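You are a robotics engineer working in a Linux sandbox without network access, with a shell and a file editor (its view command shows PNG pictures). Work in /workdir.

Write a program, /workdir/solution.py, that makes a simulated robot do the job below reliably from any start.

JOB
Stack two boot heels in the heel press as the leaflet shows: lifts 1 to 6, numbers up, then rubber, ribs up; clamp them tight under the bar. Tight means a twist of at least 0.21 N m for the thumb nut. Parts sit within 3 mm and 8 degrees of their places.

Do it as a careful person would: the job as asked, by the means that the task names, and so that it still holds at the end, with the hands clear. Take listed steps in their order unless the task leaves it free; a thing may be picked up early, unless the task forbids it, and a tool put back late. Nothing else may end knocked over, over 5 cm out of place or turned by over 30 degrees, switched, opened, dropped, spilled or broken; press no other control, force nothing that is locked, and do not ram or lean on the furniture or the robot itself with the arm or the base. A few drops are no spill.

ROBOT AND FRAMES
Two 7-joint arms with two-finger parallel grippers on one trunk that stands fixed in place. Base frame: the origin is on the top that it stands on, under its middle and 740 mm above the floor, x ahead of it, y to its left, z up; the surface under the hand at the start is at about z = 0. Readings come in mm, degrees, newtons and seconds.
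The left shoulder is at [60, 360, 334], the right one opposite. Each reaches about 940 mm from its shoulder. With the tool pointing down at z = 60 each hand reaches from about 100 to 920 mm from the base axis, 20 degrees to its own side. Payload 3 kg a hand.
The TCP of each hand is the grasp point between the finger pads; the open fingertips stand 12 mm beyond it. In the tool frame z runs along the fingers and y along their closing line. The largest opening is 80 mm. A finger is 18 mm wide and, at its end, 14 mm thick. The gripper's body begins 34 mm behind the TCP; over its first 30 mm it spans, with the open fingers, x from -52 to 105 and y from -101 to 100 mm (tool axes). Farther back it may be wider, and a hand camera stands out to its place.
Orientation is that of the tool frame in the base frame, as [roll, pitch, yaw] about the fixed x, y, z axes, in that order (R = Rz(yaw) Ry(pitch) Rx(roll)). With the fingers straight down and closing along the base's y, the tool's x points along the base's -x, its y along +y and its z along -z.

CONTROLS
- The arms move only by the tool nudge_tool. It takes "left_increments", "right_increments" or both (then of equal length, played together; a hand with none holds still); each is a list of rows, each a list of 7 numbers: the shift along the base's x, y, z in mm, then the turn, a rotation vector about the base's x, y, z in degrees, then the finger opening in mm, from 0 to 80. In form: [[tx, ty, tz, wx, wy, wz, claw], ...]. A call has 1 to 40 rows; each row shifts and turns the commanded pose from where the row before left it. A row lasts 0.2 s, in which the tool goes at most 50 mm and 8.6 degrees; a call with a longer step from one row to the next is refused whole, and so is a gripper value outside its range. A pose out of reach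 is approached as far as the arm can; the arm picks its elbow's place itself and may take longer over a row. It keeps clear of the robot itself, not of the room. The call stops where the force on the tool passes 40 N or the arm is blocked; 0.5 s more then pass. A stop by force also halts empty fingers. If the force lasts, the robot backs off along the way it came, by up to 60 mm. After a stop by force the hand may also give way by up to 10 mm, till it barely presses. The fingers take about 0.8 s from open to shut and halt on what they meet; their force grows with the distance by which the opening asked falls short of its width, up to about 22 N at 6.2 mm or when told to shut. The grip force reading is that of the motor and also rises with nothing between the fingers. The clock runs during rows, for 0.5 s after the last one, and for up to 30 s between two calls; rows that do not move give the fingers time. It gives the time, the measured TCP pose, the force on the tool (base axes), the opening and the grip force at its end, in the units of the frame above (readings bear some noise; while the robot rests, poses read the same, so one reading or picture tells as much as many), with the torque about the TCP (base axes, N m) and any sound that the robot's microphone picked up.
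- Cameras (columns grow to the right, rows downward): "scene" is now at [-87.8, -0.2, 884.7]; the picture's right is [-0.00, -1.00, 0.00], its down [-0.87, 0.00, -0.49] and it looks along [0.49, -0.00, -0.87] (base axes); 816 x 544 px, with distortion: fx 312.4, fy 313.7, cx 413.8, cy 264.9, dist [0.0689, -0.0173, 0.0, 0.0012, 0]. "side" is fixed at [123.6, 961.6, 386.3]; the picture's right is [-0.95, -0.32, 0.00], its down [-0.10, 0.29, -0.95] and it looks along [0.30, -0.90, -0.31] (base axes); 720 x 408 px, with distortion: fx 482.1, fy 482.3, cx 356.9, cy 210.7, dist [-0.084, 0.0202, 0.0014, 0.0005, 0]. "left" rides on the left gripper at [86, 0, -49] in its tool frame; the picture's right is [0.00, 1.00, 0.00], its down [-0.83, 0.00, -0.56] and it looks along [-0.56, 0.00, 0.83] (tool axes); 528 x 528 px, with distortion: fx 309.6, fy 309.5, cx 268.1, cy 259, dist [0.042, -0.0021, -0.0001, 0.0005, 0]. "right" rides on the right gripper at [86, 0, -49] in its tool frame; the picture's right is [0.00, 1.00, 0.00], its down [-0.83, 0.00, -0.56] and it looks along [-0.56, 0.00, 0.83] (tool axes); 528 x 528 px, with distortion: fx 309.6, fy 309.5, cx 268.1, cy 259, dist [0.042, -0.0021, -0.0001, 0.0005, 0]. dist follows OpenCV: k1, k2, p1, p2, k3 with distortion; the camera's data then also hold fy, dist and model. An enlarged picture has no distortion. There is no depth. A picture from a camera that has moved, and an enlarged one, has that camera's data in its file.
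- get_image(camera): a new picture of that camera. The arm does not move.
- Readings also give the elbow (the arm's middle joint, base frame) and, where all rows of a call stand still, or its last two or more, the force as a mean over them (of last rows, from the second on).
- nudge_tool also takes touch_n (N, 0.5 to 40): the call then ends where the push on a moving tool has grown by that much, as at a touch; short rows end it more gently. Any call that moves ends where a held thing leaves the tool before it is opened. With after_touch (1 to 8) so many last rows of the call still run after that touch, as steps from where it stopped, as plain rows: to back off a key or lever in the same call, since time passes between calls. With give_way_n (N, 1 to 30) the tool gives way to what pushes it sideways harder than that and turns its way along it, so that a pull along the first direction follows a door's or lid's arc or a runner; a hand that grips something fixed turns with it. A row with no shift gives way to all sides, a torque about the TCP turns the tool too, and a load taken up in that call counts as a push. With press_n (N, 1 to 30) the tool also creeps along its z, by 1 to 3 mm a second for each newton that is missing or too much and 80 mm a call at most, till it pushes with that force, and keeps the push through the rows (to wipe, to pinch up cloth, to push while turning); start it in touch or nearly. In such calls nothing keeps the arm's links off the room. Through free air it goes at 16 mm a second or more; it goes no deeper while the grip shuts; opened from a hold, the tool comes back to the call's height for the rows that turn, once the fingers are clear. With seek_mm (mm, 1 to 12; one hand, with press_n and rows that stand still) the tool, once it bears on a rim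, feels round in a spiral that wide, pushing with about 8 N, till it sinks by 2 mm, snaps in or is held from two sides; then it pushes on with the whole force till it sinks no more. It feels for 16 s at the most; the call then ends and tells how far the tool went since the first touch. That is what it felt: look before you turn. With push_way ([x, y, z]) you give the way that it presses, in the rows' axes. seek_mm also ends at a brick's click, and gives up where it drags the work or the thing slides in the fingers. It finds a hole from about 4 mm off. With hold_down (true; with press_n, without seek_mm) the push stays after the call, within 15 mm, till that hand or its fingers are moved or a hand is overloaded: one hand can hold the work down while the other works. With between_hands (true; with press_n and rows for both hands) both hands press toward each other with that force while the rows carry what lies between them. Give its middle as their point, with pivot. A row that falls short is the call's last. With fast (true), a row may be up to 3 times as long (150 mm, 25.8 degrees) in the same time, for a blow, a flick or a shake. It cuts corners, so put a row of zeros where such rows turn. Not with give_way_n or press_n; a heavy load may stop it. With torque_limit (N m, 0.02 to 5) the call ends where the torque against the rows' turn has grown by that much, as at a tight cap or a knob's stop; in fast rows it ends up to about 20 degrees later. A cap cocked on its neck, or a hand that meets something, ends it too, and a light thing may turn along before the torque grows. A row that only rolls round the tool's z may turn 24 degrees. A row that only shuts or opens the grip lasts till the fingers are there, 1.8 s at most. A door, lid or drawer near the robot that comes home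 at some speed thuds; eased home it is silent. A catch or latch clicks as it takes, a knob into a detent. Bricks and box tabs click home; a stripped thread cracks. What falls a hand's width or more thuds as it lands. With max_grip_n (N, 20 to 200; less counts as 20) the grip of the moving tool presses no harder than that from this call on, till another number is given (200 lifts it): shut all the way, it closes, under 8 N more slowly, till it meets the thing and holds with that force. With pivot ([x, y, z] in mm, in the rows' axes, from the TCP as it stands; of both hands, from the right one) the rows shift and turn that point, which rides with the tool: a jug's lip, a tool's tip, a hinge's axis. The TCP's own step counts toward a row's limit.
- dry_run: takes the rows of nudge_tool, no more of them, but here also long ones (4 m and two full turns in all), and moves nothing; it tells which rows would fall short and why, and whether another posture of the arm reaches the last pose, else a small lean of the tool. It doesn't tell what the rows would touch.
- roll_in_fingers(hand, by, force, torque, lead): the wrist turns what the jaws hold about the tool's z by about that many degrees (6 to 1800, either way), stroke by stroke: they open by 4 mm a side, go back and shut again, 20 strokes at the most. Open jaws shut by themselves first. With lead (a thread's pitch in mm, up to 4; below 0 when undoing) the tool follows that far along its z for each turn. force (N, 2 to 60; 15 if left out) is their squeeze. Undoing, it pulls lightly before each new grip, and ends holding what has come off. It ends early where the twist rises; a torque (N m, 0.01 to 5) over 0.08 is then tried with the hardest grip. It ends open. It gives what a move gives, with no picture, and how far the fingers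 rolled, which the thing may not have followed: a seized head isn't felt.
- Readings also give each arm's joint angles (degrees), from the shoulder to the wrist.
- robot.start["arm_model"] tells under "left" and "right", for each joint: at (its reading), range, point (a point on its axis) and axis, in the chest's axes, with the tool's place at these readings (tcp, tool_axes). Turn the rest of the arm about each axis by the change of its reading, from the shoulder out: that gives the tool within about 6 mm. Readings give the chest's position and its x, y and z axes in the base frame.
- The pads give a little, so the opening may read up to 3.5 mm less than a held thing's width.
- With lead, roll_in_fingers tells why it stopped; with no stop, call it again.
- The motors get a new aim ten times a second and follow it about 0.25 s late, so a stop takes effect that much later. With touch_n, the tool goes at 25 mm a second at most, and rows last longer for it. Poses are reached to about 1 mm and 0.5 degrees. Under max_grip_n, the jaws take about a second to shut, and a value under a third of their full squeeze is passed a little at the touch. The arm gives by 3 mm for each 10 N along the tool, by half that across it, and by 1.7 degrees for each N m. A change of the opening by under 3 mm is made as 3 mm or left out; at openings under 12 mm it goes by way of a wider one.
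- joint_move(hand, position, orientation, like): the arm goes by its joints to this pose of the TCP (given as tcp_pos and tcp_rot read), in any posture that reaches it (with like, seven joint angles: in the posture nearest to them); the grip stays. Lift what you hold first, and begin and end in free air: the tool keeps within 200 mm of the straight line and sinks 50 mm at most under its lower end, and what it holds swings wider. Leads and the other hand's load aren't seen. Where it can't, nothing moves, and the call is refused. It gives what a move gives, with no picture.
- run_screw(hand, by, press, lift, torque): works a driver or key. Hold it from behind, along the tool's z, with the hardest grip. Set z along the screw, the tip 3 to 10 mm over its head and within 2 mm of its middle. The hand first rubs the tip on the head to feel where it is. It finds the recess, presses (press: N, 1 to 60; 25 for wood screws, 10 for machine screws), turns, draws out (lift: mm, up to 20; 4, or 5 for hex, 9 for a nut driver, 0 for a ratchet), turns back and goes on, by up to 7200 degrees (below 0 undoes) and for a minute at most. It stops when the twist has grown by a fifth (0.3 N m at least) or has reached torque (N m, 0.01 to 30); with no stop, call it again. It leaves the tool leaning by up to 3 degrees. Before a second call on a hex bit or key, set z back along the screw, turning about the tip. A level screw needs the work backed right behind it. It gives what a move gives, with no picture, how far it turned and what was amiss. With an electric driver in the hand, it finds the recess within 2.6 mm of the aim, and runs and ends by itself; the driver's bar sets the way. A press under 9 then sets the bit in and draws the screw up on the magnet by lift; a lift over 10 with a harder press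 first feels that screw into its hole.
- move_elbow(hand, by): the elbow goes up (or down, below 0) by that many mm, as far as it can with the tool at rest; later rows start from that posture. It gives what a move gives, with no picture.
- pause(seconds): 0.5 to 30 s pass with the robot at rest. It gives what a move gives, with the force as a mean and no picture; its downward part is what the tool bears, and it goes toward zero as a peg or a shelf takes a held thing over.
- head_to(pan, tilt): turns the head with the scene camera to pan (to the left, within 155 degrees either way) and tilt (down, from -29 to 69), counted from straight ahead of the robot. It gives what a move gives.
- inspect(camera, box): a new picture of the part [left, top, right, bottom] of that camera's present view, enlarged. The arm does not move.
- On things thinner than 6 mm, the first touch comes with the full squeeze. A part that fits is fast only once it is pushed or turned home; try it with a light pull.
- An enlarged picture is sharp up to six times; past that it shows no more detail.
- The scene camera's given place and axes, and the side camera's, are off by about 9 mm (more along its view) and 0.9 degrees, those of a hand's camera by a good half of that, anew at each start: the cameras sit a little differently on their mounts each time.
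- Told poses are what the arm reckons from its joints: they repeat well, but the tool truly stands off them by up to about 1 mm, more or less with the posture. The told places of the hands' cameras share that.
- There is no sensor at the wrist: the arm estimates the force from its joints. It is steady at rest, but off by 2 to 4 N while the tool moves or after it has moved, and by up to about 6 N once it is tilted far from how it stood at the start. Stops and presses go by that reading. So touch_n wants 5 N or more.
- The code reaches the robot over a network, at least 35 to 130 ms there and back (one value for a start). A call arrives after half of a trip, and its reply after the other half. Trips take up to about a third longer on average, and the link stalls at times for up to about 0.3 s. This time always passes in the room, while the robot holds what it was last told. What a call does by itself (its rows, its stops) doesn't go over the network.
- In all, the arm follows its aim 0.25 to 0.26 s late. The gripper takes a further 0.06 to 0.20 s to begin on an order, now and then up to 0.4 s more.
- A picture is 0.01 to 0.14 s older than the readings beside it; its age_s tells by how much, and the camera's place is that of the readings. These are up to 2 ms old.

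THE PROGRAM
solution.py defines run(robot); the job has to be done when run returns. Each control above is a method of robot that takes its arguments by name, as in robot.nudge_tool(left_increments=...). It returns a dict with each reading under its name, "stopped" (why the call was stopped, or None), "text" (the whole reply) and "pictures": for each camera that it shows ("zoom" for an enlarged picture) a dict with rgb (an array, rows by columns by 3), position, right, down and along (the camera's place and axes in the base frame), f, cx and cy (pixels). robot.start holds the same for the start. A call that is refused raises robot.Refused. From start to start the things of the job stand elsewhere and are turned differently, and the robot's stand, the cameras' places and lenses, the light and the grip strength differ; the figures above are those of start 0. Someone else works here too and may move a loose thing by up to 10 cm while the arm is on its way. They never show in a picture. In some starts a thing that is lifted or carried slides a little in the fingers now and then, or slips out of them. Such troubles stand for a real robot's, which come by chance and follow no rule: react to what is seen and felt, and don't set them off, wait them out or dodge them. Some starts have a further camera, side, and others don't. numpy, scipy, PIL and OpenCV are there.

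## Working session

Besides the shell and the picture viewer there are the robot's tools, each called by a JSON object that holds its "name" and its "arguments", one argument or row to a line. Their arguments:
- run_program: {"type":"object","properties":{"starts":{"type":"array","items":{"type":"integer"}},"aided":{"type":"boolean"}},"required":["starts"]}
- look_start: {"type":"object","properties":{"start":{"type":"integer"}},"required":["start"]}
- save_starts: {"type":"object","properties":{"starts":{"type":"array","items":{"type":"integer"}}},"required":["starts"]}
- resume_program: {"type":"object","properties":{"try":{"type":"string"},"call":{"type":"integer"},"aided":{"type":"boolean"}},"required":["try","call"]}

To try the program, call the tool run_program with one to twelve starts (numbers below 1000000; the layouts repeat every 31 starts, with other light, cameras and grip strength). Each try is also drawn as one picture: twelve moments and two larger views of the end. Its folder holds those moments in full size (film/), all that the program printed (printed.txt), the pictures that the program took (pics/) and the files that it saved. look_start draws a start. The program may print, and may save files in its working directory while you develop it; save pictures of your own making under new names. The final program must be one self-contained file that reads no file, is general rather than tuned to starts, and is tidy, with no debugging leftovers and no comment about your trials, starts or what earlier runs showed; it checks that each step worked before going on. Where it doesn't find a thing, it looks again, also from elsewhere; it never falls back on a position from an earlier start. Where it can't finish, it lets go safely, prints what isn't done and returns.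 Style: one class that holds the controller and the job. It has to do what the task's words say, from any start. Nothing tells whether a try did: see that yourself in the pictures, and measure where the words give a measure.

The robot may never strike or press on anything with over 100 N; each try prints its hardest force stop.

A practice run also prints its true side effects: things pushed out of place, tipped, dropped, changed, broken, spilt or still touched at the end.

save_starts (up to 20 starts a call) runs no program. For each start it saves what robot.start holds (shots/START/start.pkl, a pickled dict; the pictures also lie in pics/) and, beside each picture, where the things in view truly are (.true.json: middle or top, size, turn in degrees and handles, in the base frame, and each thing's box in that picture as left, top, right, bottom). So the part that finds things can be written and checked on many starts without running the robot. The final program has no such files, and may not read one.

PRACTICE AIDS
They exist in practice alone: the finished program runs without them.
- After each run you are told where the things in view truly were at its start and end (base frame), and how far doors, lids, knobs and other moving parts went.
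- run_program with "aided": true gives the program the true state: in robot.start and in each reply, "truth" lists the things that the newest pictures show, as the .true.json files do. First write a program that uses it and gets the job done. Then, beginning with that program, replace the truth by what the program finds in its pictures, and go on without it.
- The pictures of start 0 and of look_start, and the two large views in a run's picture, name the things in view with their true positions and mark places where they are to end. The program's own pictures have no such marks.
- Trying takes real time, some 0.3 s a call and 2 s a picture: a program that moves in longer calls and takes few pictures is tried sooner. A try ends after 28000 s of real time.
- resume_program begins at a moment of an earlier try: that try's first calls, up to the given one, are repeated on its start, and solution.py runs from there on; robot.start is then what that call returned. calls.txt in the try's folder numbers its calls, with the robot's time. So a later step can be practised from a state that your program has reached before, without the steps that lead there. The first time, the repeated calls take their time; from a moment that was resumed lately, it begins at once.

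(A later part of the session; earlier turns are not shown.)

```bash
cd /workdir/dev; sed -n 820,1201p src/b_job.py
```

```text
    def sight_held(self, shot):
        """Measures how the held thing sits in the fingers."""
        kind, tool = self.held.kind, self.tool(self.held.hand)
        spread = {"nut": (2, 2, 1, 2, 2, 0), "bar": (3, 1, 1.5, 1.5, 3, 1.5)}.get(kind, (2, 2, 1.5, 4, 4, 3))
        found = fit(shot, kind, tool @ self.held.hold, np.divide(spread, (2, 2, 3, 6, 6, 2)), reach=2)
        if merit(found) < 1.3:
            slips = around(tool, (14, 2), 0, (4, 2), 0, (40, 4), (12, 4)) @ self.held.hold
            for guess in (found.frame, search(shot, kind, slips, 2)):
                other = fit(shot, kind, guess, spread)
                if self.convincing(other, holes=0) and merit(other) > merit(found) + 0.08:
                    found = other
        if not self.convincing(found, holes=0):
            raise RuntimeError(f"the {kind} does not sit as it should in the fingers")
        self.held.hold = inv(tool) @ found.frame

    def sight_both(self, hand):
        """Measures the held thing and the press in one picture, stepping aside if it hides the press."""
        here = self.tool(hand)
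        for aside in (0, -40, 40):
            if aside:
                self.glide(hand, pose(aside * self.press[:3, 1]) @ raised(here, max(0, CRUISE - here[2, 3])))
            shot = self.look(hand)
            self.sight_held(shot)
            if self.update_press(shot) or self.update_press(shot, span=120):
                return
        raise RuntimeError("the press is out of sight")

    def let_go(self, hand):
        """Opens the fingers and takes the hand up."""
        width, self.held = self.held.width if self.held else self.width(hand), None
        self.set_fingers(hand, width + ROOM)
        self.rise(hand)

    def look_again(self, hand, kind, place):
        """Looks how a thing lies that the hand has just left on the table."""
        self.rise(hand)
        shot = self.look(hand)
        if kind == "bar":
            self.scan_for_bar(shot, place[:3, 3])
        else:
            self.scan(shot, place[:3, 3], 70)

    def slide(self, kind, frame, plan):
        """Slides a thing over the table to a free place, between the fingers or under their tips."""
        hand, place, self.held = plan.hand, plan.put.low @ inv(plan.grip.tool), None
        options = {} if plan.grip.width else {"press_n": 8, "push_way": [0, 0, -1]}
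        if options:
            self.glide(hand, self.aim[hand], settle=5, **options)
        self.glide(hand, pose((place - frame)[:3, 3]) @ self.aim[hand], step=4, **options)
        self.loose.append(Record(kind=kind, frame=place))
        self.shunned.append(plan.pick)
        if not options:
            self.set_fingers(hand, plan.grip.width + ROOM)
        self.glide(hand, raised(self.aim[hand], 8))
        self.look_again(hand, kind, place)

    def set_down(self):
        """Carries the held thing to its planned place on the table, else back to where it lay."""
        hand, kind, plan = self.held.hand, self.held.kind, self.held.plan
        way = plan.put if plan.use == "carry" else plan.pick
        self.reach(hand, way, plan.parking)
        self.slant[hand] = way.slant
        self.move(hand, pose((way.stop + 30) * way.slant) @ way.low)
        self.glide(hand, raised(way.low, way.stop + 0.5), step=4, touch_n=7)
        self.let_go(hand)
        self.look_again(hand, kind, way.low @ inv(plan.grip.tool))

    def turn_over(self):
        """Lays the held part down with its other face up, by way of the other hand."""
        giver, kind, plan = self.held.hand, self.held.kind, self.plan_handover()
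        say("handover", plan.cost, plan.give.round(), plan.take.round(), plan.put.low[:2, 3]) #DEV
        self.travel(giver, plan.give)
        if kind in HEEL:
            self.sight_held(self.look(giver))
        frame = self.tool(giver) @ self.held.hold @ turned_over(kind)
        low = frame @ plan.grip.tool @ pose(UP)
        self.travel(plan.hand, plan.take)
        self.opening[plan.hand] = plan.grip.width + 2 * ROOM
        self.move(plan.hand, low @ pose(-25 * UP))
        self.glide(plan.hand, low, step=4, touch_n=7)
        leaving = giver if self.close_on(kind, frame, plan) else plan.hand
        self.set_fingers(leaving, 80)
        self.glide(leaving, self.aim[leaving] @ pose(-90 * UP), step=12)
        self.set_down()

    def thread(self, seat, plan):
        """Lowers the held part onto its pins or studs, as far as the hand can follow it. Tells whether
        it is the right way up: an upturned nut slides over the thread."""
        hand, way = plan.hand, plan.put
        target = inv(self.press) @ way.low @ inv(plan.grip.tool)
        bottom = target[2, 3] + way.stop
        low_enough = max(bottom + seat.slack, PIN_TOP - 10)

        def tool_for(height):
            tool = raised(self.press @ target, height - target[2, 3]) @ inv(self.held.hold)
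            if not near(tool, raised(way.low, height - target[2, 3]), 12, 12):
                raise RuntimeError(f"the {seat.kind} or the press has shifted")
            return tool

        def height():
            return (self.tool(hand) @ self.held.hold)[2, 3]

        self.trying, seat.tried = way, True
        self.travel(hand, way.joints[plan.parking])
        self.nudge(hand, np.zeros((1, 6)))
        self.sight_both(hand)
        for attempt in range(4):
            self.move(hand, tool_for(seat.entry + 10))
            shot = self.look(hand)
            self.sight_held(shot)
            self.update_press(shot, (1, 1, 0, 0, 0, 0.3))
            target[:2, 3] += ASIDE(attempt) #DEV
            self.move(hand, tool_for(seat.entry + 4), step=3)
            self.glide(hand, tool_for(bottom), step=2, touch_n=7)
            if attempt and height() > seat.entry - 5:
                self.nudge(hand, np.zeros((2, 6)), press_n=8, seek_mm=3, push_way=[0, 0, -1])
                say("seek", self.now["text"][:300]) #DEV
                self.aim[hand] = self.tool(hand)
            if low_enough < height() < seat.entry - 2:
                self.glide(hand, raised(self.aim[hand], bottom - height()), step=2, touch_n=10)
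            found = fit(self.look(hand), seat.kind, self.tool(hand) @ self.held.hold, np.full(6, 0.5),
                        self.posts(), reach=1)
            say("thread", (inv(self.press @ target) @ self.tool(hand) @ self.held.hold)[:3, 3], found.match, way.stop) #DEV
            if height() <= low_enough and self.convincing(found, holes=0):
                if seat.kind == "nut":
                    seat.proud = min(NUT_RUN, height() - bottom + 2)
                return seat.kind != "nut" or seat.proud > 4.3
        raise RuntimeError(f"the {seat.kind} does not go on")

    def cramped(self, bar, seat):
        """Whether no hand gets the bar into the press with a grip near its middle."""
        ways = self.access_to_seat(bar, seat)
        return not any(ways(hand, rank) for hand in HANDS
                       for rank, grip in enumerate(GRIPS["bar"]) if grip.width and grip.tool[0, 3] < 40)

    def make_room(self):
        """Draws the press a little away from the nearer arm's base, by the stud at its far end."""
        base = min((solid.frame for solid in ARM_BASES), key=lambda base: norm((base - self.press)[:2, 3]))
        stud = max((raised(self.press @ seat.frame, -22) for seat in self.seats[-2:]),
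                   key=lambda stud: norm((stud - base)[:2, 3]))
        ways = self.access(Record(kind="nut"), stud, 0)
        plan = self.transfer(GRIPS["nut"], ways, ways)
        if plan.cost == np.inf:
            raise RuntimeError("the press stands too close to an arm's base")
        hand, low, away = plan.hand, plan.pick.low, (stud - base)[:3, 3] * (1, 1, 0)
        self.trying = plan.pick
        self.reach(hand, plan.pick, plan.parking)
        self.set_fingers(hand, plan.grip.width)
        if not self.glide(hand, low, step=4, touch_n=7):
            raise RuntimeError("a finger met something beside the stud")
        self.set_fingers(hand, 0)
        self.glide(hand, pose(18 * away / norm(away)) @ low, step=2, touch_n=20)
        self.set_fingers(hand, plan.grip.width)
        self.rise(hand)
        if not self.check_press():
            raise RuntimeError("the press is out of sight")

    def update_press(self, shot, spread=(2, 2, 0, 0, 0, 1), span=0):
        """Takes the press's pose from a picture. Tells whether that shows it."""
        seen = self.sight_press(shot, self.press, span, spread)
        if seen is not None:
            self.press = seen
        return seen is not None

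    def confirm(self, seat, shot):
        """Counts a seat as filled if a picture shows its part in place, and tells whether it does."""
        seat.filled = True
        self.update_press(shot)
        place = self.place_of(seat)
        if seat.kind == "nut":
            found = fit(shot, seat.kind, place, (1, 1, 2, 2, 2, 0), reach=2)
        else:
            found = fit(shot, seat.kind, place, (1, 1, 0.3, 0.7, 0.7, 2), reach=1.2)
        say("seated", seat.kind, (inv(place) @ found.frame)[:3, 3], found.match, found.holes) #DEV
        seat.filled = (found.seen > 0.3 and found.match > 0.6 and (seat.kind != "rubber" or found.holes > 0.45)
                       and norm((found.frame - place)[:2, 3]) < 3 and near(found.frame, place, 5.5, 6))
        return seat.filled

    def look_for_seated(self, seat):
        """Looks whether a seat holds its part, when that may have fallen into or out of it."""
        shot = self.look_over(self.place_of(seat)[:3, 3], 220)
        if shot:
            seat.filled = has_colour(shot, seat.kind, self.place_of(seat)) and self.confirm(seat, shot)
        return seat.filled

    def stacks_are_whole(self):
        """Looks at the top of each stack, unless something may be lying on it."""
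        tops = {seat.side: seat for seat in self.placed}
        if self.missing() or any(map(askew, self.loose)) or 0 in tops or all(map(self.look_for_seated, tops.values())):
            return True
        self.last_handled = self.press[:3, 3]
        return False

    def fill(self, seat):
        """Fetches the part for a seat and puts it there, or at least where it is easier to take."""
        if seat.tried and seat.kind in self.missing() and self.look_for_seated(seat):
            return
        if seat.kind in self.missing() or not self.surveyed:
            self.survey(seat.kind)
            if seat.tried and not self.stacks_are_whole():
                return
        things = [thing for thing in self.loose if thing.kind == seat.kind]
        if not things or seat.tried and seat.kind in self.missing():
            raise RuntimeError(f"the {seat.kind} is not to be seen")
        thing = max(things, key=lambda thing: (askew(thing), seat.side * (inv(self.press) @ thing.frame)[0, 3]))
        while seat.kind == "bar" and self.cramped(thing, seat) and norm((self.press - self.home)[:2, 3]) < 22:
            self.make_room()
            say("room", self.press[:2, 3], turn_of(self.press)) #DEV
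        plan = self.plan(thing, seat)
        say("plan", seat.kind, seat.side, thing.frame[:2, 3], plan.hand, plan.cost, plan.parking, "direct" if plan.use == "seat" else plan.use, plan.put.low[:2, 3].round(), turn_of(plan.grip.tool @ inv(POINT_DOWN)).round(), plan.grip.tool[:2, 3].round()) #DEV
        frame, overturned = self.approach(thing, plan)
        if plan.grip.width and not self.close_on(thing.kind, frame, plan):
            raise RuntimeError(f"the fingers did not close on the {thing.kind}")
        if plan.use == "slide":
            self.slide(thing.kind, frame, plan)
        elif plan.use == "carry" and not overturned:
            self.set_down()
        elif overturned or not self.thread(seat, plan):
            self.turn_over()
        else:
            self.let_go(plan.hand)
            self.confirm(seat, self.look(plan.hand, raised(self.press, seat.frame[2, 3])[:3, 3], 140))

    def build(self, number):
        """Works on the first empty seat. Tells whether so many seats are filled."""
        self.fill(next(seat for seat in self.seats if not seat.filled))
        return len(self.placed) >= number

    # ------------------------------------------------------------------------ the nuts

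    def nut_offset(self, hand, seat, tool):
        """How far beside a tool pose the nut is seen to stand: the press may creep under the strokes."""
        place = self.place_of(seat)
        shot = self.look(hand, place[:3, 3], 55)
        found = fit(shot, "nut", search(shot, "nut", around(place, (8, 1), (8, 1)), 1), (2, 2, 1, 0, 0, 0))
        if not self.convincing(found, holes=0):
            raise RuntimeError("the nut is not on its stud")
        say("nut", (inv(place) @ found.frame)[:3, 3], seat.proud) #DEV
        self.press = pose((found.frame - place)[:3, 3] * (1, 1, 0)) @ self.press
        return (found.frame - tool)[:3, 3] * (1, 1, 0)

    def room_to_turn(self, hand, drop, sweep):
        """How far the hand, once lower by drop, can turn clockwise without the arm changing posture."""
        wrist = self.joints(hand)[6]
        sweep = int(min(sweep, JOINT_HIGH[6] - wrist if hand == "right" else wrist - JOINT_LOW[6]))
        opening = self.opening[hand]
        rows = [[0, 0, -drop, 0, 0, 0, opening]] + [[0, 0, 0, 0, 0, -5, opening]] * (sweep // 5)
        short = re.search(r"fall short: row (\d+)", self.call("dry_run", **{f"{hand}_increments": rows})["text"])
        return 5 * (int(short[1]) - 3) if short else sweep

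    def stroke(self, hand, angle, width):
        """Grips the nut, turns it clockwise and opens again. Gives the twist that it took."""
        start = self.aim[hand]
        self.set_fingers(hand, 0)
        if self.width(hand) < width - 4:
            raise RuntimeError("the fingers did not close on the nut")
        self.move(hand, pose(start[:3, 3], -angle * UP) @ pose(-start[:3, 3]) @ start, settle=0)
        loaded = self.now[f"{hand}_wrist_torque"][2]
        self.set_fingers(hand, width + ROOM)
        return loaded - self.now[f"{hand}_wrist_torque"][2]

    @staticmethod
    def tight_strokes(seat):
        return sum(twist > TIGHT + 0.02 for twist in seat.twists)

    def screw(self, seat, height):
        """Turns a nut down to a height over the bar, counted by turns, or till it has twice felt tight."""
        plan = self.plan_strokes(seat)
        hand, width, self.trying = plan.way.hand, plan.grip.width, plan.way
        self.reach(hand, plan.way, plan.parking)
        self.set_fingers(hand, width + ROOM)
        self.update_press(self.look(hand))
        start = raised(plan.way.low, 2)
        sweep = self.room_to_turn(hand, float(self.aim[hand][2, 3] - start[2, 3]), plan.sweep)
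        say("strokes", seat.side, hand, plan.cost, plan.sweep, sweep, turn_of(plan.grip.tool @ inv(POINT_DOWN)).round()) #DEV
        if sweep < 15:
            raise RuntimeError("the arm has no room to turn the nut")
        start = pose(self.nut_offset(hand, seat, start)) @ start
        self.move(hand, raised(start, 25))
        if not self.glide(hand, start, step=4, touch_n=7):
            raise RuntimeError("a finger met something beside the nut")
        enough, angle = self.tight_strokes(seat) + 2, min(sweep, 30)
        while seat.proud > height and self.tight_strokes(seat) < enough:
            if len(seat.twists) % 4 == 0 and norm(offset := self.nut_offset(hand, seat, start)) > 2:
                start = pose(offset) @ start
            self.move(hand, start)
            if seat.proud > 1.7:
                angle = sweep
            elif angle > 45 or self.tight_strokes(seat) + 2 == enough or seat.twists[-1] < TIGHT:
                angle = min(sweep, 45) * self.random.uniform(0.5, 1)
            seat.twists.append(self.stroke(hand, angle, width))
            seat.proud -= angle / 360 * PITCH
            say("twist", seat.side, round(angle), seat.twists[-1], seat.proud) #DEV
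        self.rise(hand)
        return True

    def clamp(self):
        """Screws the nuts down by turns, as one alone would tip the bar, till both are tight."""
        nuts = self.seats[-2:]
        for _ in range(8):
            for seat in nuts:
                self.persist(self.screw, seat, min(1.2, seat.proud - 0.8))
            if min(map(self.tight_strokes, nuts)) >= 4:
                return
        if min(max(seat.twists) for seat in nuts) < TIGHT:
            raise RuntimeError("a nut does not come tight")

    # ------------------------------------------------------------------------ the whole job

    def prepare(self):
        """Gets the arms out of the way and finds everything."""
        for hand in HANDS:
            x, _, z = self.tool(hand)[:3, 3]
            self.glide(hand, raised(self.aim[hand], max(0, 390 - z)), touch_n=15)
            self.glide(hand, pose((min(0, 440 - x), 0, 0)) @ self.aim[hand], touch_n=15)
        for hand in HANDS:
            self.park(hand)
        from_head = self.find_press()
        self.find_leaflet()
        self.calibrate(from_head)
        self.find_leaflet()
        self.home = self.press
        return True

    def recover(self):
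        """Frees the hands after a mishap; a held part goes back to where it lay."""
        self.shunned += [self.trying] if self.trying else []
        self.trying, self.surveyed = None, False
        for hand in HANDS:
            self.aim[hand] = self.tool(hand)
            if self.opening[hand] == 0 and not self.held:
                self.let_go(hand)
            self.rise(hand)
        if self.held:
            self.set_down()

    def persist(self, step, *arguments):
        """Repeats a step until it tells that it is done."""
        trouble = None
        for _ in range(14):
            try:
                if trouble:
                    self.recover()
                trouble = None
                if step(*arguments):
                    return
            except (RuntimeError, self.robot.Refused) as error:
                trouble = str(error)
                print(f"Trying again: {trouble}.")
                say("TROUBLE", trouble) #DEV
        raise RuntimeError(trouble or "a part does not stay in its place")

    def withdraw(self):
        """Leaves both hands empty and clear of the work."""
        self.recover()
        for hand in HANDS:
            self.park(hand)
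        return True

    def run(self):
        try:
            if self.leaflet is not None: self.prepare = lambda: True #DEV
            self.persist(self.prepare)
            for number in range(1, len(self.seats) + 1):
                if len(self.placed) >= number: continue #DEV
                checkpoint(self) #DEV
                self.persist(self.build, number)
            checkpoint(self) #DEV
            self.clamp()
            print("Both heels are stacked and clamped.")
        except RuntimeError as trouble:
            undone = [seat.kind for seat in self.seats if not seat.filled]
            print(f"Giving up: {trouble}. Not done: {', '.join(undone + ['tightening'])}.")
        try:
            self.persist(self.withdraw)
        except RuntimeError as trouble:
            print(f"The hands could not be withdrawn: {trouble}.")


def run(robot):
    HeelPressJob(robot).run()
```

```bash
cd /workdir/runs; for d in 046_start*; do echo "== $d"; grep -n "plan bar" -A6 $d/notes.txt | grep -v "plan nut" | tail -7 | cut -c1-170; grep "twist" $d/notes.txt | awk '$0~/twist/ {print}' | tail -3 | cut -c1-100; done 2>&1 | head -150
```

```text
== 046_start100
789:[465] plan bar 0 [394.26 348.46] right 6.50 0 direct [233. 284.] [ 0. 30.  0.] [8. 0.]
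790-[466]     joint l t854 [297.9 778.  340.2] q [-77 -12  17 130  -1  62 -19] [ 3.  0. -3. -0. -1.  0.  1.] F [-1.2 -1.9 -1.3] w 40.90 
791-[467]     joint r t858 [ 536.7 -212.5  534.6] q [  11  -23    9  119  -12   64 -139] [ 1.  0. -0.  0. -1.  0.  0.] F [ 0.4 -1.1  0.5] w 50.00 
792-[468]     joint r t861 [382.4 273.8 133.4] q [  22   46   39  106  -51   14 -168] [-0.  0.  0. -0. -1.  0.  0.] F [-1.2  0.9  2.2] w 50.00 
793-[469]     nudge r t862 [382.7 275.7 130.2] q [  23   47   39  105  -51   13 -168]  F [-1.8  0.8  2.4] w 40.90 
794-[470]   fit#114 bar at [394.3 348.7   0.5] d [-0.2  0.   0.5 -0.  -0.   0.1] seen 0.93 match 0.99 holes 1.00
795-[471]     nudge r t864 [390.9 329.2  36.4] q [  34   64   32   87  -53   13 -168]  F [-1.3  1.5  1.7] w 40.90 
[1256] twist -1 27 0.12 -4.32
[1261] twist -1 37 0.00 -4.45
[1265] twist -1 39 -0.03 -4.58
== 046_start102
721:[425] plan bar 0 [373.4  316.91] left 12.48 0 direct [254. 287.] [ 0. 42.  0.] [8. 0.]
722-[426]     joint r t771 [ 503.7 -284.3  371.6] q [  -3  -27   16  144   -7   48 -119] [ 1.  0. -1.  0. -1. -0.  1.] F [ 3.1  0.6 -2.2] w 50.70 
723-[427]     joint r t775 [ 297.9 -778.1  339.5] q [-78 -12  18 130  -1  62 -19] [ 2.  0. -2. -0. -1.  0.  1.] F [3.5 1.5 0.2] w 50.70 
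724-[428]     joint l t778 [378.8 430.4 132.9] q [ 62  41 -89 151  68  90   7] [-0. -3.  0.  0. -1. -2.  1.] F [2.4 1.5 1.3] w 51.70 
725-[429]     nudge l t779 [378.8 427.9 130.2] q [ 62  41 -88 151  68  89   7]  F [2.1 2.9 1.2] w 40.70 
726-[430]   fit#108 bar at [373.3 317.1  -0.4] d [ 0.2  0.1 -0.4  0.  -0.   0.3] seen 1.00 match 0.94 holes 0.65
727-[431]     nudge l t781 [374.6 342.8  36. ] q [ 61  44 -66 154  89  82   5]  F [1.8 1.  1.4] w 40.70 
[907] twist -1 31 0.15 -0.20
[911] twist -1 23 0.20 -0.28
[916] twist -1 37 0.41 -0.41
== 046_start109
756:[401] plan bar 0 [423.53 -76.47] right 0.15 0 direct [251.  93.] [ 0. 20.  0.] [-4.  0.]
757-[402]     joint r t679 [420.9 -37.9 132.4] q [ 57  15 -11 130 -16  50 -36] [ 1.  0. -1. -0.  0.  0. -0.] F [-1.7  0.   1.4] w 40.70 
758-[403]     nudge r t680 [421.  -38.9 130.1] q [ 57  15 -11 130 -16  50 -36]  F [-1.4 -0.1  1.4] w 40.70 
759-[404]   fit#117 bar at [423.9 -77.   -0.1] d [-0.6 -0.4 -0.1  0.   0.  -0. ] seen 1.00 match 1.00 holes 0.88
760-[405]     nudge r t682 [423.4 -73.4  35.3] q [ 54  26 -12 134 -18  35 -35]  F [-0.5  0.3  1.4] w 40.70 
761-[406]     nudge r t684 [424.3 -80.9  15.7] q [ 53  29 -12 134 -19  32 -34]  F [-1.6  0.9  1.8] w 40.70 
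762-[407]     nudge r t686 [424.3 -80.8  15.8] q [ 53  29 -12 134 -19  32 -34]  F [-1.5  1.2  1.7] w 33.70 
[759] twist 1 29 0.39 -0.10
[772] twist -1 31 0.27 -0.17
[776] twist -1 31 0.25 -0.28
== 046_start111
603:[349] plan bar 0 [372.19 -66.21] right 0.09 0 direct [218.  88.] [ 0. 20.  0.] [-4.  0.]
604-[350]     joint r t586 [375.4 -27.2 133.3] q [ 51  12  -1 133 -15  52 -25] [-2. -0.  2. -0. -0.  0.  0.] F [-0.9  0.2 -0.8] w 40.90 
605-[351]     nudge r t587 [374.2 -28.1 129.7] q [ 51  13  -1 134 -15  51 -25]  F [ 0.7  0.5 -0.8] w 40.90 
606-[352]   fit#97 bar at [372.3 -66.2   0.3] d [ 0.  -0.1  0.3  0.   0.  -0. ] seen 1.00 match 0.99 holes 0.92
607-[353]     nudge r t589 [372.3 -62.3  35.7] q [ 49  23  -3 137 -20  37 -22]  F [ 1.  -0.9  0.7] w 40.90 
608-[354]     nudge r t592 [371.6 -69.6  15.5] q [ 49  26  -3 138 -21  34 -21]  F [0.1 1.7 1.1] w 40.90 
609-[355]     nudge r t593 [371.5 -69.6  15.5] q [ 49  26  -3 138 -21  34 -21]  F [0.  1.8 1. ] w 33.90 
[1003] twist -1 37 0.02 -3.22
[1007] twist -1 43 0.11 -3.37
[1011] twist -1 45 0.24 -3.52
== 046_start113
871:[488] plan bar 0 [380.23 125.62] right 9.72 0 direct [235. 268.] [ 0. 20.  0.] [32.  0.]
872-[489]     joint l t873 [538.  456.6 227.7] q [-14   3   3 129  -1  58 -34] [ 5.  0. -5. -0.  0.  0. -0.] F [-0.8 -0.2  0.2] w 40.80 
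873-[490]     joint l t876 [298.1 777.9 340.3] q [-78 -12  18 130   0  62 -20] [ 2.  0. -2. -0. -0.  0.  0.] F [-0.7 -1.1 -0.8] w 40.80 
874-[491]     joint r t880 [ 518.  -210.   488.9] q [ 27 -15  -6 112  -6  82 -20] [ 1.  0. -0. -0.  0.  0.  0.] F [ 0.3 -0.3  0.3] w 49.10 
875-[492]     joint r t882 [386.9 200.3 132.5] q [ 59  42   3  85 -10  73 -18] [-1.  0.  2. -0. -1.  0.  1.] F [ 0.5 -0.7 -0.1] w 49.10 
876-[493]     nudge r t884 [386.2 198.6 130. ] q [ 59  42   3  85 -10  72 -18]  F [ 0.3 -0.1  0.7] w 41.10 
877-[494]   fit#116 bar at [381.3 126.2   0.4] d [ 0.7 -1.   0.4 -0.   0.   0.1] seen 0.79 match 1.00 holes 1.00
[786] twist 1 44 0.34 0.90
[800] twist -1 100 0.43 1.40
[804] twist -1 44 0.44 1.25
== 046_start114
754:[430] plan bar 0 [375.22 281.22] right 7.51 3 direct [250. 272.] [ 0. 10.  0.] [-16.   0.]
755-[431]     joint r t753 [ 590.7 -132.4  502.2] q [ 31  -8  -4 108 -13  64  54] [ 4.  0. -4. -0. -1.  0.  0.] F [ 0.7  0.2 -2.2] w 49.10 
756-[432]     joint r t757 [ 298.7 -777.9  339.7] q [-76 -12  17 130  -1  62 -19] [ 4.  0. -3.  0. -1. -0.  1.] F [ 1.8  0.  -0.1] w 49.10 
757-[433]     joint l t762 [288.7 781.7 289.4] q [-119  -10   60  130   -3   62  -18] [ 6.  2. -5.  0. -3. -0.  2.] F [ 0.7 -1.9 -0.8] w 49.10 
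758-[434]     joint r t766 [ 531.2 -199.2  433.8] q [  24  -19   -4  128   -3   58 -134] [ 0.  0.  0. -0. -0.  0.  0.] F [ 1.4 -2.4 -0.3] w 49.10 
759-[435]     joint r t769 [375.1 276.7 134.7] q [  34   44   34   95  -27   41 -192] [ 1. -0. -0. -0.  1.  0. -0.] F [-0.2 -0.6 -0.7] w 49.10 
760-[436]     nudge r t770 [375.7 277.  128.9] q [  34   45   34   95  -28   40 -192]  F [ 0.2 -1.   1.1] w 41.20 
[845] twist 1 36 0.70 -0.25
[858] twist -1 39 0.49 -0.07
[862] twist -1 39 0.63 -0.21
== 046_start115
638:[396] plan bar 0 [406.98  11.5 ] right 0.69 3 direct [240. 197.] [ 0. 20.  0.] [-4.  0.]
639-[397]     joint l t696 [479.3 415.8 200. ] q [-25   2  18 135  -2  64  -5] [ 6.  0. -6. -0.  0.  0. -0.] F [-0.7 -0.4  1. ] w 40.90 
640-[398]     joint l t699 [288.1 780.5 289. ] q [-120  -10   60  130   -2   62  -19] [ 5.  2. -5.  0. -2. -0.  1.] F [-0.7 -0.4  1.1] w 40.90 
641-[399]     joint r t703 [ 519.5 -419.8  409. ] q [-18 -19   8 128   8  69 -29] [-1. -0.  1.  0.  0.  0. -0.] F [ 0.6 -1.3 -0.6] w 50.40 
642-[400]     joint r t706 [405.9  49.9 132.8] q [ 54  22   0 117 -15  57 -29] [-1. -0.  2. -0. -1.  0.  1.] F [ 1.3 -1.5 -1.4] w 50.40 
643-[401]     nudge r t707 [405.4  48.5 129.9] q [ 54  23   0 118 -15  56 -28]  F [ 0.7 -0.7 -1. ] w 40.60 
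644-[402]   fit#101 bar at [406.5  12.   -0.2] d [ 0.5  0.4 -0.2 -0.   0.   0. ] seen 1.00 match 0.99 holes 1.00
[776] twist 1 33 0.40 -0.52
[788] twist -1 36 0.49 -0.32
[793] twist -1 36 0.47 -0.44
== 046_start116
541:[329] plan bar 0 [372.22  91.68] right 0.05 0 direct [223. 111.] [ 0. 20.  0.] [-4.  0.]
542-[330]     joint r t543 [374.8 130.2 132.8] q [ 58  30   2 104 -10  64 -20] [-1. -0.  1.  0. -1. -0.  0.] F [ 0.7 -1.8  0.3] w 50.00 
543-[331]     nudge r t544 [374.9 129.3 130.1] q [ 58  30   2 104 -10  64 -20]  F [ 1.2 -1.5  0.1] w 41.00 
544-[332]   fit#90 bar at [372.5  91.2   0. ] d [-0.5 -0.3  0.  -0.   0.   0. ] seen 0.93 match 1.00 holes 0.96
545-[333]     nudge r t546 [372.3  94.6  35.8] q [ 57  37   1 111 -13  51 -18]  F [0.8 0.1 0.2] w 41.00 
546-[334]     nudge r t549 [372.3  87.8  16. ] q [ 56  38   1 112 -13  48 -18]  F [ 0.7 -0.8 -0.8] w 41.00 
547-[335]     nudge r t550 [372.4  87.9  16. ] q [ 56  38   1 111 -13  48 -18]  F [ 0.9 -0.8 -0.8] w 33.70 
[1033] twist -1 37 0.22 -2.14
[1037] twist -1 37 0.20 -2.27
[1041] twist -1 37 0.16 -2.40
== 046_start118
537:[334] plan bar 0 [411.31 -72.73] right 0.73 0 direct [239. 113.] [ 0. 20.  0.] [-4.  0.]
538-[335]     joint l t566 [475.3 378.8 252. ] q [ -6  -4  -1 134   9  72 -15] [ 6.  0. -6. -0. -0.  0.  0.] F [3.3 0.8 1.6] w 40.90 
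539-[336]     joint l t568 [297.1 778.2 340.5] q [-77 -12  17 130  -1  62 -19] [ 3.  0. -3.  0. -1. -0.  1.] F [ 2.  -0.5  0.5] w 40.90 
540-[337]     joint r t572 [ 590.3 -289.7  368.9] q [ -7  -4  17 118  -8  65 -38] [-7. -0.  7. -0.  1. -0. -0.] F [-1.4 -1.6  1.6] w 49.30 
541-[338]     joint r t575 [408.3 -34.7 133. ] q [ 52  14  -5 132 -17  50 -34] [-2. -0.  2. -0. -1.  0.  0.] F [ 0.4 -0.6  0.4] w 49.30 
542-[339]     nudge r t576 [408.7 -35.8 130. ] q [ 52  14  -5 132 -18  50 -34]  F [ 0.2 -0.6  0. ] w 41.10 
543-[340]   fit#92 bar at [412.9 -73.7  -0.3] d [-1.1  0.5 -0.3  0.   0.   0. ] seen 0.93 match 1.00 holes 1.00
[706] twist 1 23 0.30 -0.28
[718] twist -1 28 0.44 -0.27
[722] twist -1 28 0.31 -0.36
== 046_start119
885:[455] plan bar 0 [403.59 -74.39] right 0.14 0 direct [237. 103.] [ 0. 20.  0.] [-4.  0.]
886-[456]     joint r t776 [403.5 -35.9 133.2] q [ 54  13  -6 132 -16  50 -32] [-2. -0.  2. -0. -1.  0.  1.] F [-1.3 -0.4  2.5] w 40.90 
887-[457]     nudge r t777 [403.5 -36.8 130. ] q [ 54  14  -6 132 -16  50 -32]  F [-0.6 -1.1  3. ] w 40.90 
888-[458]   fit#129 bar at [403.6 -74.   -0. ] d [ 0.4 -0.  -0.   0.   0.  -0. ] seen 1.00 match 1.00 holes 1.00
889-[459]     nudge r t779 [403.3 -71.3  35.6] q [ 51  24  -8 136 -20  36 -29]  F [ 0.  -0.2  2.3] w 40.90 
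890-[460]     nudge r t781 [404.  -77.9  15.9] q [ 51  27  -8 135 -20  33 -29]  F [0.  0.2 2.6] w 40.90 
891-[461]     nudge r t782 [404.  -77.9  16. ] q [ 51  27  -8 135 -20  33 -29]  F [-0.8 -0.1  3.1] w 33.90 
[954] twist -1 33 0.29 -0.90
[958] twist -1 33 0.13 -1.01
[962] twist -1 36 0.32 -1.14
== 046_start94
638:[409] plan bar 0 [411.07 118.73] right 0.43 2 direct [256. 309.] [ 0. 20.  0.] [-4.  0.]
639-[410]     joint r t703 [408.4 156.4 132.3] q [ 56  36   3  95 -14  67 -27] [-2.  0.  2.  0. -1.  0.  1.] F [-0.5 -0.1 -0.3] w 41.00 
640-[411]     nudge r t704 [408.5 156.1 129.7] q [ 56  36   3  95 -14  66 -27]  F [-0.9 -0.4 -0.4] w 41.00 
641-[412]   fit#101 bar at [411.2 118.6   0.2] d [-0.2 -0.1  0.2 -0.   0.   0.1] seen 1.00 match 0.99 holes 1.00
642-[413]     nudge r t706 [411.5 121.2  35.4] q [ 55  42   2 101 -17  54 -26]  F [ 2.1 -0.2  0.7] w 41.00 
643-[414]     nudge r t708 [411.9 113.9  15.9] q [ 54  44   2 102 -17  52 -25]  F [ 0.7 -0.3 -0.2] w 41.00 
644-[415]     nudge r t710 [411.8 114.   15.9] q [ 54  44   2 102 -17  52 -25]  F [ 0.5 -0.9 -0.3] w 33.80 
[1005] twist 1 24 0.31 -0.90
[1019] twist -1 24 0.43 -0.07
[1024] twist -1 24 0.40 -0.16
== 046_start99
687:[433] plan bar 0 [423.45 116.88] right 1.05 0 direct [266. 315.] [ 0. 20.  0.] [-4.  0.]
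688-[434]     joint l t781 [532.2 454.6 255.9] q [  2  -1  -8 130 -15  61 -22] [ 6.  0. -6. -0. -0. -0. -0.] F [-1.2 -1.1  2.9] w 41.00 
689-[435]     joint l t784 [297.9 778.  339.9] q [-76 -12  17 130   0  62 -19] [ 4.  0. -3.  0. -0. -0.  1.] F [ 0.9 -1.   1.7] w 41.00 
690-[436]     joint r t787 [ 561.4 -240.7  446.7] q [ -1 -11  13 114   3  74 -46] [ 0.  0. -0. -0. -0.  0. -0.] F [-0.7  0.4 -0.4] w 49.70 
691-[437]     joint r t790 [421.5 155.2 132. ] q [ 55  37   4  93 -15  68 -26] [-1.  0.  1.  0. -1.  0.  1.] F [-0.7 -1.6 -0.7] w 49.70 
692-[438]     nudge r t791 [422.  154.3 129.3] q [ 54  37   4  93 -15  67 -26]  F [ 0.  -0.7  0. ] w 40.70 
693-[439]   fit#108 bar at [424.9 116.6   0.1] d [-0.4  0.6  0.1 -0.   0.   0. ] seen 1.00 match 0.98 holes 1.00
[899] twist -1 41 0.26 -0.73
[903] twist -1 41 0.04 -0.87
[907] twist -1 29 0.38 -0.98
```

```bash
cd /workdir/runs; for d in 046_start*; do echo "== $d"; grep -E "^\[[0-9]+\] (thread|seated bar)" $d/notes.txt | tail -4 | cut -c1-110 | tr '\n' ';' | sed 's/  */ /g'; echo; for s in 1 -1; do grep -E "twist $s " $d/notes.txt | awk '{ if ($6<3.2) printf "%s/%s@%s ", $4,$5,$6}' ; echo; done; done
```

```text
== 046_start100
[483] thread [-0.11 -0.15 1.01] 0.99 0.00;[486] seated bar [ 0.3 -0.12 0.12] 0.96 0.92;[501] thread [ 0.64 -0.12 7.74] 0.90 0.00;[529] thread [ 0.23 -0.3 7.9 ] 0.88 0.00;
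120/-0.03@3.00 120/-0.19@2.58 120/0.01@2.17 120/0.10@1.75 120/0.02@1.33 45/0.09@1.18 32/0.01@1.07 25/-0.02@0.98 36/0.03@0.85 24/0.11@0.77 25/0.02@0.68 24/0.03@0.60 37/0.07@0.47 44/0.09@0.32 42/-0.01@0.17 29/0.16@0.07 40/0.02@-0.07 26/0.15@-0.16 41/-0.01@-0.30 33/0.15@-0.41 41/0.21@-0.56 30/0.22@-0.66 40/0.19@-0.80 26/0.30@-0.89 26/0.27@-0.98 32/0.23@-1.09 32/0.19@-1.20 35/0.27@-1.32 42/0.20@-1.46 38/0.17@-1.60 44/0.11@-1.75 41/0.14@-1.89 38/0.21@-2.02 29/0.36@-2.12 34/0.19@-2.24 28/0.04@-2.34 37/0.18@-2.46 32/0.20@-2.58 41/0.12@-2.72 29/0.00@-2.82 29/0.03@-2.92 38/0.28@-3.05 27/0.07@-3.14 33/0.25@-3.26 33/0.05@-3.37 44/0.28@-3.53 
80/0.00@3.00 80/0.00@2.72 80/-0.04@2.44 80/-0.02@2.17 80/-0.01@1.89 80/-0.01@1.61 23/0.02@1.53 41/0.03@1.39 31/0.01@1.28 36/0.01@1.16 27/0.05@1.06 28/0.07@0.97 23/0.04@0.89 27/0.06@0.79 34/0.13@0.67 32/0.10@0.56 32/0.15@0.45 32/0.03@0.34 42/0.06@0.19 29/0.19@0.09 38/-0.02@-0.04 44/0.23@-0.19 44/0.24@-0.34 37/0.06@-0.47 40/0.04@-0.61 23/0.05@-0.69 36/0.00@-0.81 39/-0.02@-0.95 40/-0.06@-1.09 25/0.20@-1.18 31/0.01@-1.29 23/0.20@-1.36 29/0.08@-1.46 44/0.18@-1.61 31/0.14@-1.72 41/0.03@-1.86 29/0.12@-1.96 23/0.19@-2.04 34/0.06@-2.16 28/0.13@-2.26 40/0.06@-2.39 26/0.12@-2.48 26/0.20@-2.57 24/0.14@-2.66 24/0.15@-2.74 25/0.13@-2.83 33/-0.08@-2.94 31/0.19@-3.05 26/0.20@-3.14 27/0.20@-3.24 28/0.05@-3.34 40/0.02@-3.47 44/0.23@-3.63 44/0.20@-3.78 36/0.10@-3.90 30/0.06@-4.01 32/0.14@-4.12 31/0.12@-4.23 27/0.12@-4.32 37/0.00@-4.45 39/-0.03@-4.58 
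== 046_start102
[452] thread [-2.7 -0.16 0.16] 0.96 0.00;[455] seated bar [-1.05 -0.18 -0.09] 0.96 0.77;[472] thread [0.55 0.04 7.29] 0.95 0.00;[494] thread [0.4 0.26 8. ] 0.89 0.00;
120/0.09@3.00 120/-0.12@2.58 120/-0.17@2.17 120/0.01@1.75 120/-0.06@1.33 37/0.05@1.20 30/0.02@1.10 31/-0.03@0.99 38/0.03@0.86 23/-0.02@0.78 32/-0.04@0.67 34/0.04@0.55 34/0.06@0.43 44/0.05@0.28 25/0.37@0.19 25/0.05@0.10 23/0.62@0.02 35/0.20@-0.10 36/0.30@-0.22 36/0.18@-0.34 23/0.36@-0.42 
60/-0.08@3.00 60/0.00@2.79 60/0.06@2.58 60/0.10@2.38 60/-0.01@2.17 60/-0.02@1.96 60/0.12@1.75 60/-0.06@1.54 40/0.01@1.40 36/-0.03@1.28 32/0.01@1.17 38/0.05@1.03 36/-0.06@0.91 31/0.07@0.80 29/-0.07@0.70 28/0.12@0.60 22/0.18@0.53 21/0.05@0.45 30/0.07@0.35 24/0.05@0.27 36/0.58@0.14 36/0.50@0.02 31/0.25@-0.09 31/0.15@-0.20 23/0.20@-0.28 37/0.41@-0.41 
== 046_start109
[419] seated bar [ 0.55 -0.46 0.34] 0.97 0.54;[434] thread [ 0.18 -0.27 15.49] 0.90 0.00;[440] thread [1.81 0.05 7.29] 0.92 0.00;[458] thread [1.71 0.52 7.18] 0.81 0.00;
120/0.02@3.00 120/0.15@2.58 120/-0.01@2.17 120/-0.11@1.75 120/-0.04@1.33 23/0.01@1.25 37/-0.02@1.13 37/-0.05@1.00 27/-0.04@0.90 29/0.04@0.80 40/0.08@0.66 28/0.06@0.57 34/0.07@0.45 44/0.06@0.29 28/0.54@0.20 28/0.45@0.10 29/0.36@0.00 29/0.39@-0.10 
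120/0.04@3.00 120/-0.08@2.58 120/0.12@2.17 120/-0.02@1.75 120/-0.03@1.33 43/-0.04@1.18 23/0.13@1.10 36/0.00@0.98 27/0.02@0.88 45/0.05@0.73 34/0.11@0.61 33/0.34@0.50 33/0.29@0.39 39/0.17@0.25 43/0.09@0.10 24/0.45@0.02 24/0.39@-0.06 31/0.27@-0.17 31/0.25@-0.28 
== 046_start111
[369] seated bar [-0.23 -0.39 0.38] 0.95 0.58;[384] thread [ 0. -0.08 15. ] 0.86 0.00;[390] thread [-0.36 0.92 6.12] 0.82 0.00;[408] thread [ 0.48 -0.47 7.77] 0.89 0.00;
120/0.00@3.00 120/-0.04@2.58 120/-0.02@2.17 120/0.07@1.75 120/0.02@1.33 37/-0.07@1.21 35/-0.10@1.08 25/0.02@1.00 40/0.01@0.86 36/0.01@0.74 28/0.03@0.64 44/0.07@0.49 32/0.03@0.37 43/0.10@0.22 25/0.05@0.14 23/0.00@0.06 24/0.03@-0.03 28/0.17@-0.12 38/0.22@-0.25 43/0.18@-0.40 32/0.24@-0.51 32/0.25@-0.62 40/0.04@-0.76 42/0.12@-0.91 34/0.09@-1.03 34/0.13@-1.14 43/-0.01@-1.29 34/-0.05@-1.41 24/0.16@-1.49 42/-0.10@-1.64 29/0.11@-1.74 33/-0.15@-1.85 44/-0.04@-2.01 44/-0.08@-2.16 25/0.22@-2.25 34/0.07@-2.37 27/0.16@-2.46 24/0.09@-2.54 34/0.16@-2.66 41/0.07@-2.80 43/0.18@-2.95 31/0.30@-3.06 31/0.18@-3.17 37/0.19@-3.30 40/0.35@-3.44 40/0.13@-3.57 30/-0.03@-3.68 38/0.26@-3.81 
120/0.02@3.00 120/-0.03@2.58 120/0.01@2.17 120/0.02@1.75 120/-0.02@1.33 26/-0.01@1.24 29/-0.01@1.14 27/0.03@1.05 41/0.05@0.90 29/0.13@0.80 29/0.12@0.70 35/0.25@0.58 35/0.21@0.46 35/-0.03@0.33 44/0.08@0.18 37/0.01@0.05 25/-0.03@-0.03 34/0.07@-0.15 26/-0.08@-0.24 44/0.39@-0.39 44/0.29@-0.55 30/-0.13@-0.65 42/0.08@-0.80 33/0.17@-0.91 35/0.05@-1.04 45/0.06@-1.19 29/0.19@-1.29 34/0.27@-1.41 37/0.17@-1.54 40/0.38@-1.68 40/0.47@-1.82 29/0.12@-1.92 30/0.13@-2.03 34/0.07@-2.14 31/0.18@-2.25 33/-0.13@-2.37 26/0.03@-2.46 38/0.07@-2.59 27/-0.15@-2.68 45/0.44@-2.84 45/0.17@-2.99 29/-0.04@-3.09 37/0.02@-3.22 43/0.11@-3.37 45/0.24@-3.52 
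== 046_start113
[525] thread [-0.19 -0.32 15.67] 0.82 0.00;[531] thread [-1.3 -0.35 7.43] 0.90 0.00;[591] thread [-0.14 -0.29 15.85] 0.95 0.00;[597] thread [-0.53 -0.89 7.65] 0.97 0.00;
120/0.01@3.00 120/0.12@2.58 120/0.39@2.17 120/0.41@1.75 120/0.16@1.33 38/-0.16@1.20 44/0.41@1.05 44/0.34@0.90 
100/0.00@3.14 100/-0.03@2.79 100/0.03@2.44 100/0.37@2.10 100/0.39@1.75 100/0.43@1.40 44/0.44@1.25 
== 046_start114
[450] thread [-0.43 -0.75 -0.05] 0.98 0.00;[453] seated bar [-0.61 0.51 0.04] 0.97 0.85;[468] thread [ 0.72 -0.19 7.4 ] 0.86 0.00;[494] thread [0.38 0.33 7.25] 0.95 0.00;
120/-0.21@3.00 120/0.00@2.58 120/-0.07@2.17 120/0.02@1.75 120/0.10@1.33 32/-0.09@1.22 25/0.02@1.13 44/0.15@0.98 30/-0.03@0.88 34/-0.02@0.76 30/-0.03@0.65 27/0.00@0.56 41/0.01@0.42 34/-0.08@0.30 29/0.29@0.20 29/0.50@0.10 30/0.20@-0.00 36/0.44@-0.13 36/0.70@-0.25 
80/-0.01@3.00 80/-0.01@2.72 80/0.03@2.44 80/-0.08@2.17 80/0.01@1.89 80/0.26@1.61 30/0.13@1.51 34/-0.04@1.39 27/-0.05@1.29 40/-0.02@1.15 29/-0.03@1.05 26/0.07@0.96 40/0.13@0.82 32/0.06@0.71 30/0.04@0.61 33/-0.02@0.49 29/0.31@0.39 29/-0.01@0.29 32/0.27@0.18 32/0.28@0.07 39/0.49@-0.07 39/0.63@-0.21 
== 046_start115
[414] thread [0.31 0.08 0.78] 0.99 0.00;[417] seated bar [-0.59 0.12 0.36] 0.95 0.58;[432] thread [0.19 0.13 7.17] 0.84 0.00;[450] thread [0.73 0.47 7.16] 0.80 0.00;
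120/0.00@3.00 120/0.09@2.58 120/-0.03@2.17 120/-0.02@1.75 120/-0.14@1.33 38/0.05@1.20 39/-0.04@1.06 24/0.03@0.98 30/-0.04@0.88 42/-0.04@0.73 42/-0.03@0.59 23/-0.02@0.51 24/0.01@0.42 23/0.03@0.34 27/0.18@0.25 39/0.49@0.11 39/0.22@-0.03 39/0.21@-0.16 39/0.24@-0.30 33/0.42@-0.41 33/0.40@-0.52 
100/-0.01@3.14 100/-0.06@2.79 100/0.02@2.44 100/0.00@2.10 100/-0.02@1.75 100/0.04@1.40 30/0.00@1.30 35/0.04@1.18 38/0.15@1.05 37/0.07@0.92 44/0.07@0.77 42/0.15@0.62 44/0.49@0.47 44/0.39@0.32 28/0.19@0.22 29/0.11@0.12 45/0.45@-0.04 45/0.35@-0.19 36/0.49@-0.32 36/0.47@-0.44 
== 046_start116
[362] thread [-0.05 0.19 14.96] 0.93 0.00;[368] thread [0.49 0.77 7.09] 0.92 0.00;[386] thread [-0.19 -0.38 15.23] 0.60 0.00;[391] thread [0.41 0.24 7.87] 0.87 0.00;
120/-0.04@3.00 120/0.00@2.58 120/-0.17@2.17 120/0.01@1.75 120/-0.03@1.33 38/-0.05@1.20 31/-0.04@1.09 29/0.00@0.99 25/0.17@0.91 41/-0.01@0.76 38/0.01@0.63 43/-0.01@0.48 28/-0.04@0.38 23/0.11@0.30 24/0.14@0.22 40/0.16@0.08 35/0.08@-0.04 29/-0.04@-0.15 40/0.21@-0.28 41/0.24@-0.43 41/0.19@-0.57 34/0.15@-0.69 31/0.13@-0.79 37/0.19@-0.92 34/0.13@-1.04 38/0.07@-1.17 43/0.12@-1.32 38/0.11@-1.45 42/0.15@-1.60 28/0.35@-1.70 28/0.29@-1.79 32/0.10@-1.90 37/0.14@-2.03 26/0.11@-2.12 40/0.12@-2.27 37/0.16@-2.39 40/0.09@-2.53 43/0.07@-2.68 36/0.03@-2.80 28/0.22@-2.90 40/-0.06@-3.04 27/0.21@-3.13 30/0.20@-3.24 30/0.11@-3.34 39/-0.02@-3.48 29/0.22@-3.58 43/0.20@-3.73 34/-0.02@-3.85 40/-0.14@-3.98 29/0.06@-4.08 32/0.06@-4.20 40/0.21@-4.34 42/0.27@-4.48 
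120/-0.02@3.00 120/0.01@2.58 120/0.04@2.17 120/0.01@1.75 120/0.02@1.33 38/-0.11@1.20 36/-0.09@1.08 33/0.20@0.96 31/0.02@0.85 34/0.25@0.74 34/0.15@0.62 28/0.24@0.52 30/0.26@0.41 30/0.21@0.31 30/0.28@0.20 37/0.22@0.07 26/0.03@-0.02 38/0.25@-0.15 38/0.27@-0.28 41/0.17@-0.42 32/0.26@-0.53 32/0.31@-0.64 38/0.23@-0.77 38/0.22@-0.91 38/0.24@-1.04 45/0.10@-1.19 34/0.17@-1.31 34/0.28@-1.43 34/0.30@-1.55 41/0.29@-1.69 41/0.07@-1.83 26/0.15@-1.92 25/-0.08@-2.01 37/0.22@-2.14 37/0.20@-2.27 37/0.16@-2.40 
== 046_start118
[357] seated bar [-0.69 0.12 0.07] 0.98 0.69;[372] thread [ 0.13 0.21 14.93] 0.91 0.00;[378] thread [0.79 0.11 6.94] 0.93 0.00;[396] thread [0.31 0.42 7.15] 0.89 0.00;
120/-0.02@3.00 120/0.11@2.58 120/-0.04@2.17 120/0.09@1.75 120/-0.07@1.33 38/-0.03@1.20 24/-0.03@1.12 42/0.13@0.97 40/0.04@0.84 45/-0.15@0.68 32/-0.02@0.57 37/-0.05@0.44 38/0.11@0.31 40/0.19@0.17 25/0.39@0.08 25/0.29@-0.00 34/0.13@-0.12 23/0.36@-0.20 23/0.30@-0.28 
120/0.00@3.00 120/0.02@2.58 120/0.02@2.17 120/0.03@1.75 120/0.05@1.33 24/0.00@1.25 43/0.01@1.10 28/0.11@1.00 41/0.13@0.86 40/0.08@0.72 23/0.06@0.64 40/0.20@0.50 30/0.28@0.40 30/0.19@0.29 33/0.32@0.18 33/0.13@0.06 41/-0.07@-0.08 27/0.24@-0.17 28/0.44@-0.27 28/0.31@-0.36 
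== 046_start119
[473] seated bar [-0.25 0.11 0.29] 0.97 0.65;[488] thread [ 0.41 -0.35 7.22] 0.90 0.00;[506] thread [-0.69 -0.64 15.24] 0.92 0.00;[511] thread [0.62 0.42 7.52] 0.84 0.00;
120/0.13@3.00 120/-0.01@2.58 120/0.02@2.17 120/0.01@1.75 120/-0.01@1.33 34/0.03@1.22 38/0.05@1.08 43/0.15@0.93 45/-0.03@0.78 33/-0.08@0.66 33/0.04@0.55 42/0.06@0.40 39/0.35@0.27 38/0.27@0.13 38/0.06@0.00 44/0.43@-0.15 36/0.08@-0.28 26/0.12@-0.37 33/0.17@-0.48 26/0.08@-0.57 29/0.09@-0.67 27/0.14@-0.77 38/0.06@-0.90 23/0.20@-0.98 34/0.18@-1.10 34/0.07@-1.21 36/0.01@-1.34 27/0.13@-1.43 33/0.09@-1.55 30/0.11@-1.65 29/0.00@-1.75 29/-0.02@-1.85 36/0.20@-1.98 28/0.23@-2.07 25/0.29@-2.16 25/0.27@-2.25 
120/-0.03@3.00 120/0.05@2.58 120/-0.02@2.17 120/0.01@1.75 120/-0.02@1.33 23/-0.01@1.25 35/0.01@1.13 25/0.12@1.05 44/0.22@0.90 28/0.16@0.80 43/0.13@0.65 37/0.15@0.52 29/0.15@0.42 25/0.10@0.33 41/0.40@0.19 41/0.35@0.05 43/0.22@-0.10 36/0.38@-0.23 36/0.21@-0.35 36/0.24@-0.48 44/0.30@-0.63 44/0.46@-0.78 33/0.29@-0.90 33/0.13@-1.01 36/0.32@-1.14 
== 046_start94
[425] thread [ 0.05 -0.02 0.53] 0.91 0.00;[428] seated bar [ 0.37 -0.1 0.09] 0.96 0.62;[443] thread [-0.08 0.12 7.59] 0.90 0.00;[674] thread [0.5 0.05 7.39] 0.96 0.00;
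120/-0.02@3.00 120/0.19@2.58 120/0.03@2.17 120/0.04@1.75 120/0.10@1.33 27/0.05@1.24 38/-0.01@1.11 37/-0.03@0.98 41/-0.02@0.84 39/-0.04@0.70 36/0.05@0.58 45/-0.05@0.42 43/0.04@0.27 43/0.28@0.13 43/0.23@-0.02 40/0.06@-0.16 30/0.04@-0.26 36/0.05@-0.39 35/0.08@-0.51 34/-0.04@-0.63 28/0.25@-0.72 28/0.09@-0.82 24/0.31@-0.90 
120/0.01@3.00 120/0.00@2.58 120/-0.04@2.17 120/0.02@1.75 120/0.05@1.33 29/-0.05@1.23 33/-0.04@1.12 39/0.13@0.98 37/0.18@0.85 24/0.11@0.77 35/0.04@0.65 29/0.13@0.55 31/-0.02@0.44 37/0.42@0.31 43/0.31@0.16 43/0.41@0.01 24/0.43@-0.07 24/0.40@-0.16 
== 046_start99
[452] thread [-0.13 0.37 0.28] 0.95 0.00;[455] seated bar [0.37 0.17 0.14] 0.98 0.58;[470] thread [-0.01 -0.46 7.6 ] 0.84 0.00;[529] thread [0.24 0.02 7.72] 0.89 0.00;
120/0.04@3.00 120/0.03@2.58 120/0.01@2.17 120/0.02@1.75 120/0.00@1.33 36/-0.01@1.21 24/-0.06@1.13 41/-0.03@0.98 35/-0.02@0.86 41/-0.01@0.72 29/-0.01@0.62 38/0.01@0.48 39/0.15@0.35 41/0.14@0.21 43/-0.08@0.06 34/0.13@-0.06 38/0.05@-0.19 40/-0.01@-0.33 29/0.23@-0.43 29/0.29@-0.53 35/0.19@-0.65 28/0.28@-0.75 28/0.20@-0.85 24/0.39@-0.93 
120/0.03@3.00 120/0.01@2.58 120/0.02@2.17 120/-0.04@1.75 120/0.03@1.33 33/0.00@1.22 39/0.02@1.08 43/0.17@0.93 23/0.01@0.85 25/0.06@0.77 34/0.12@0.65 35/0.15@0.53 25/0.28@0.44 25/-0.18@0.36 35/0.16@0.24 44/0.19@0.08 44/0.22@-0.07 36/0.12@-0.20 40/0.39@-0.33 40/0.20@-0.47 34/0.49@-0.59 41/0.26@-0.73 41/0.04@-0.87 29/0.38@-0.98 
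```

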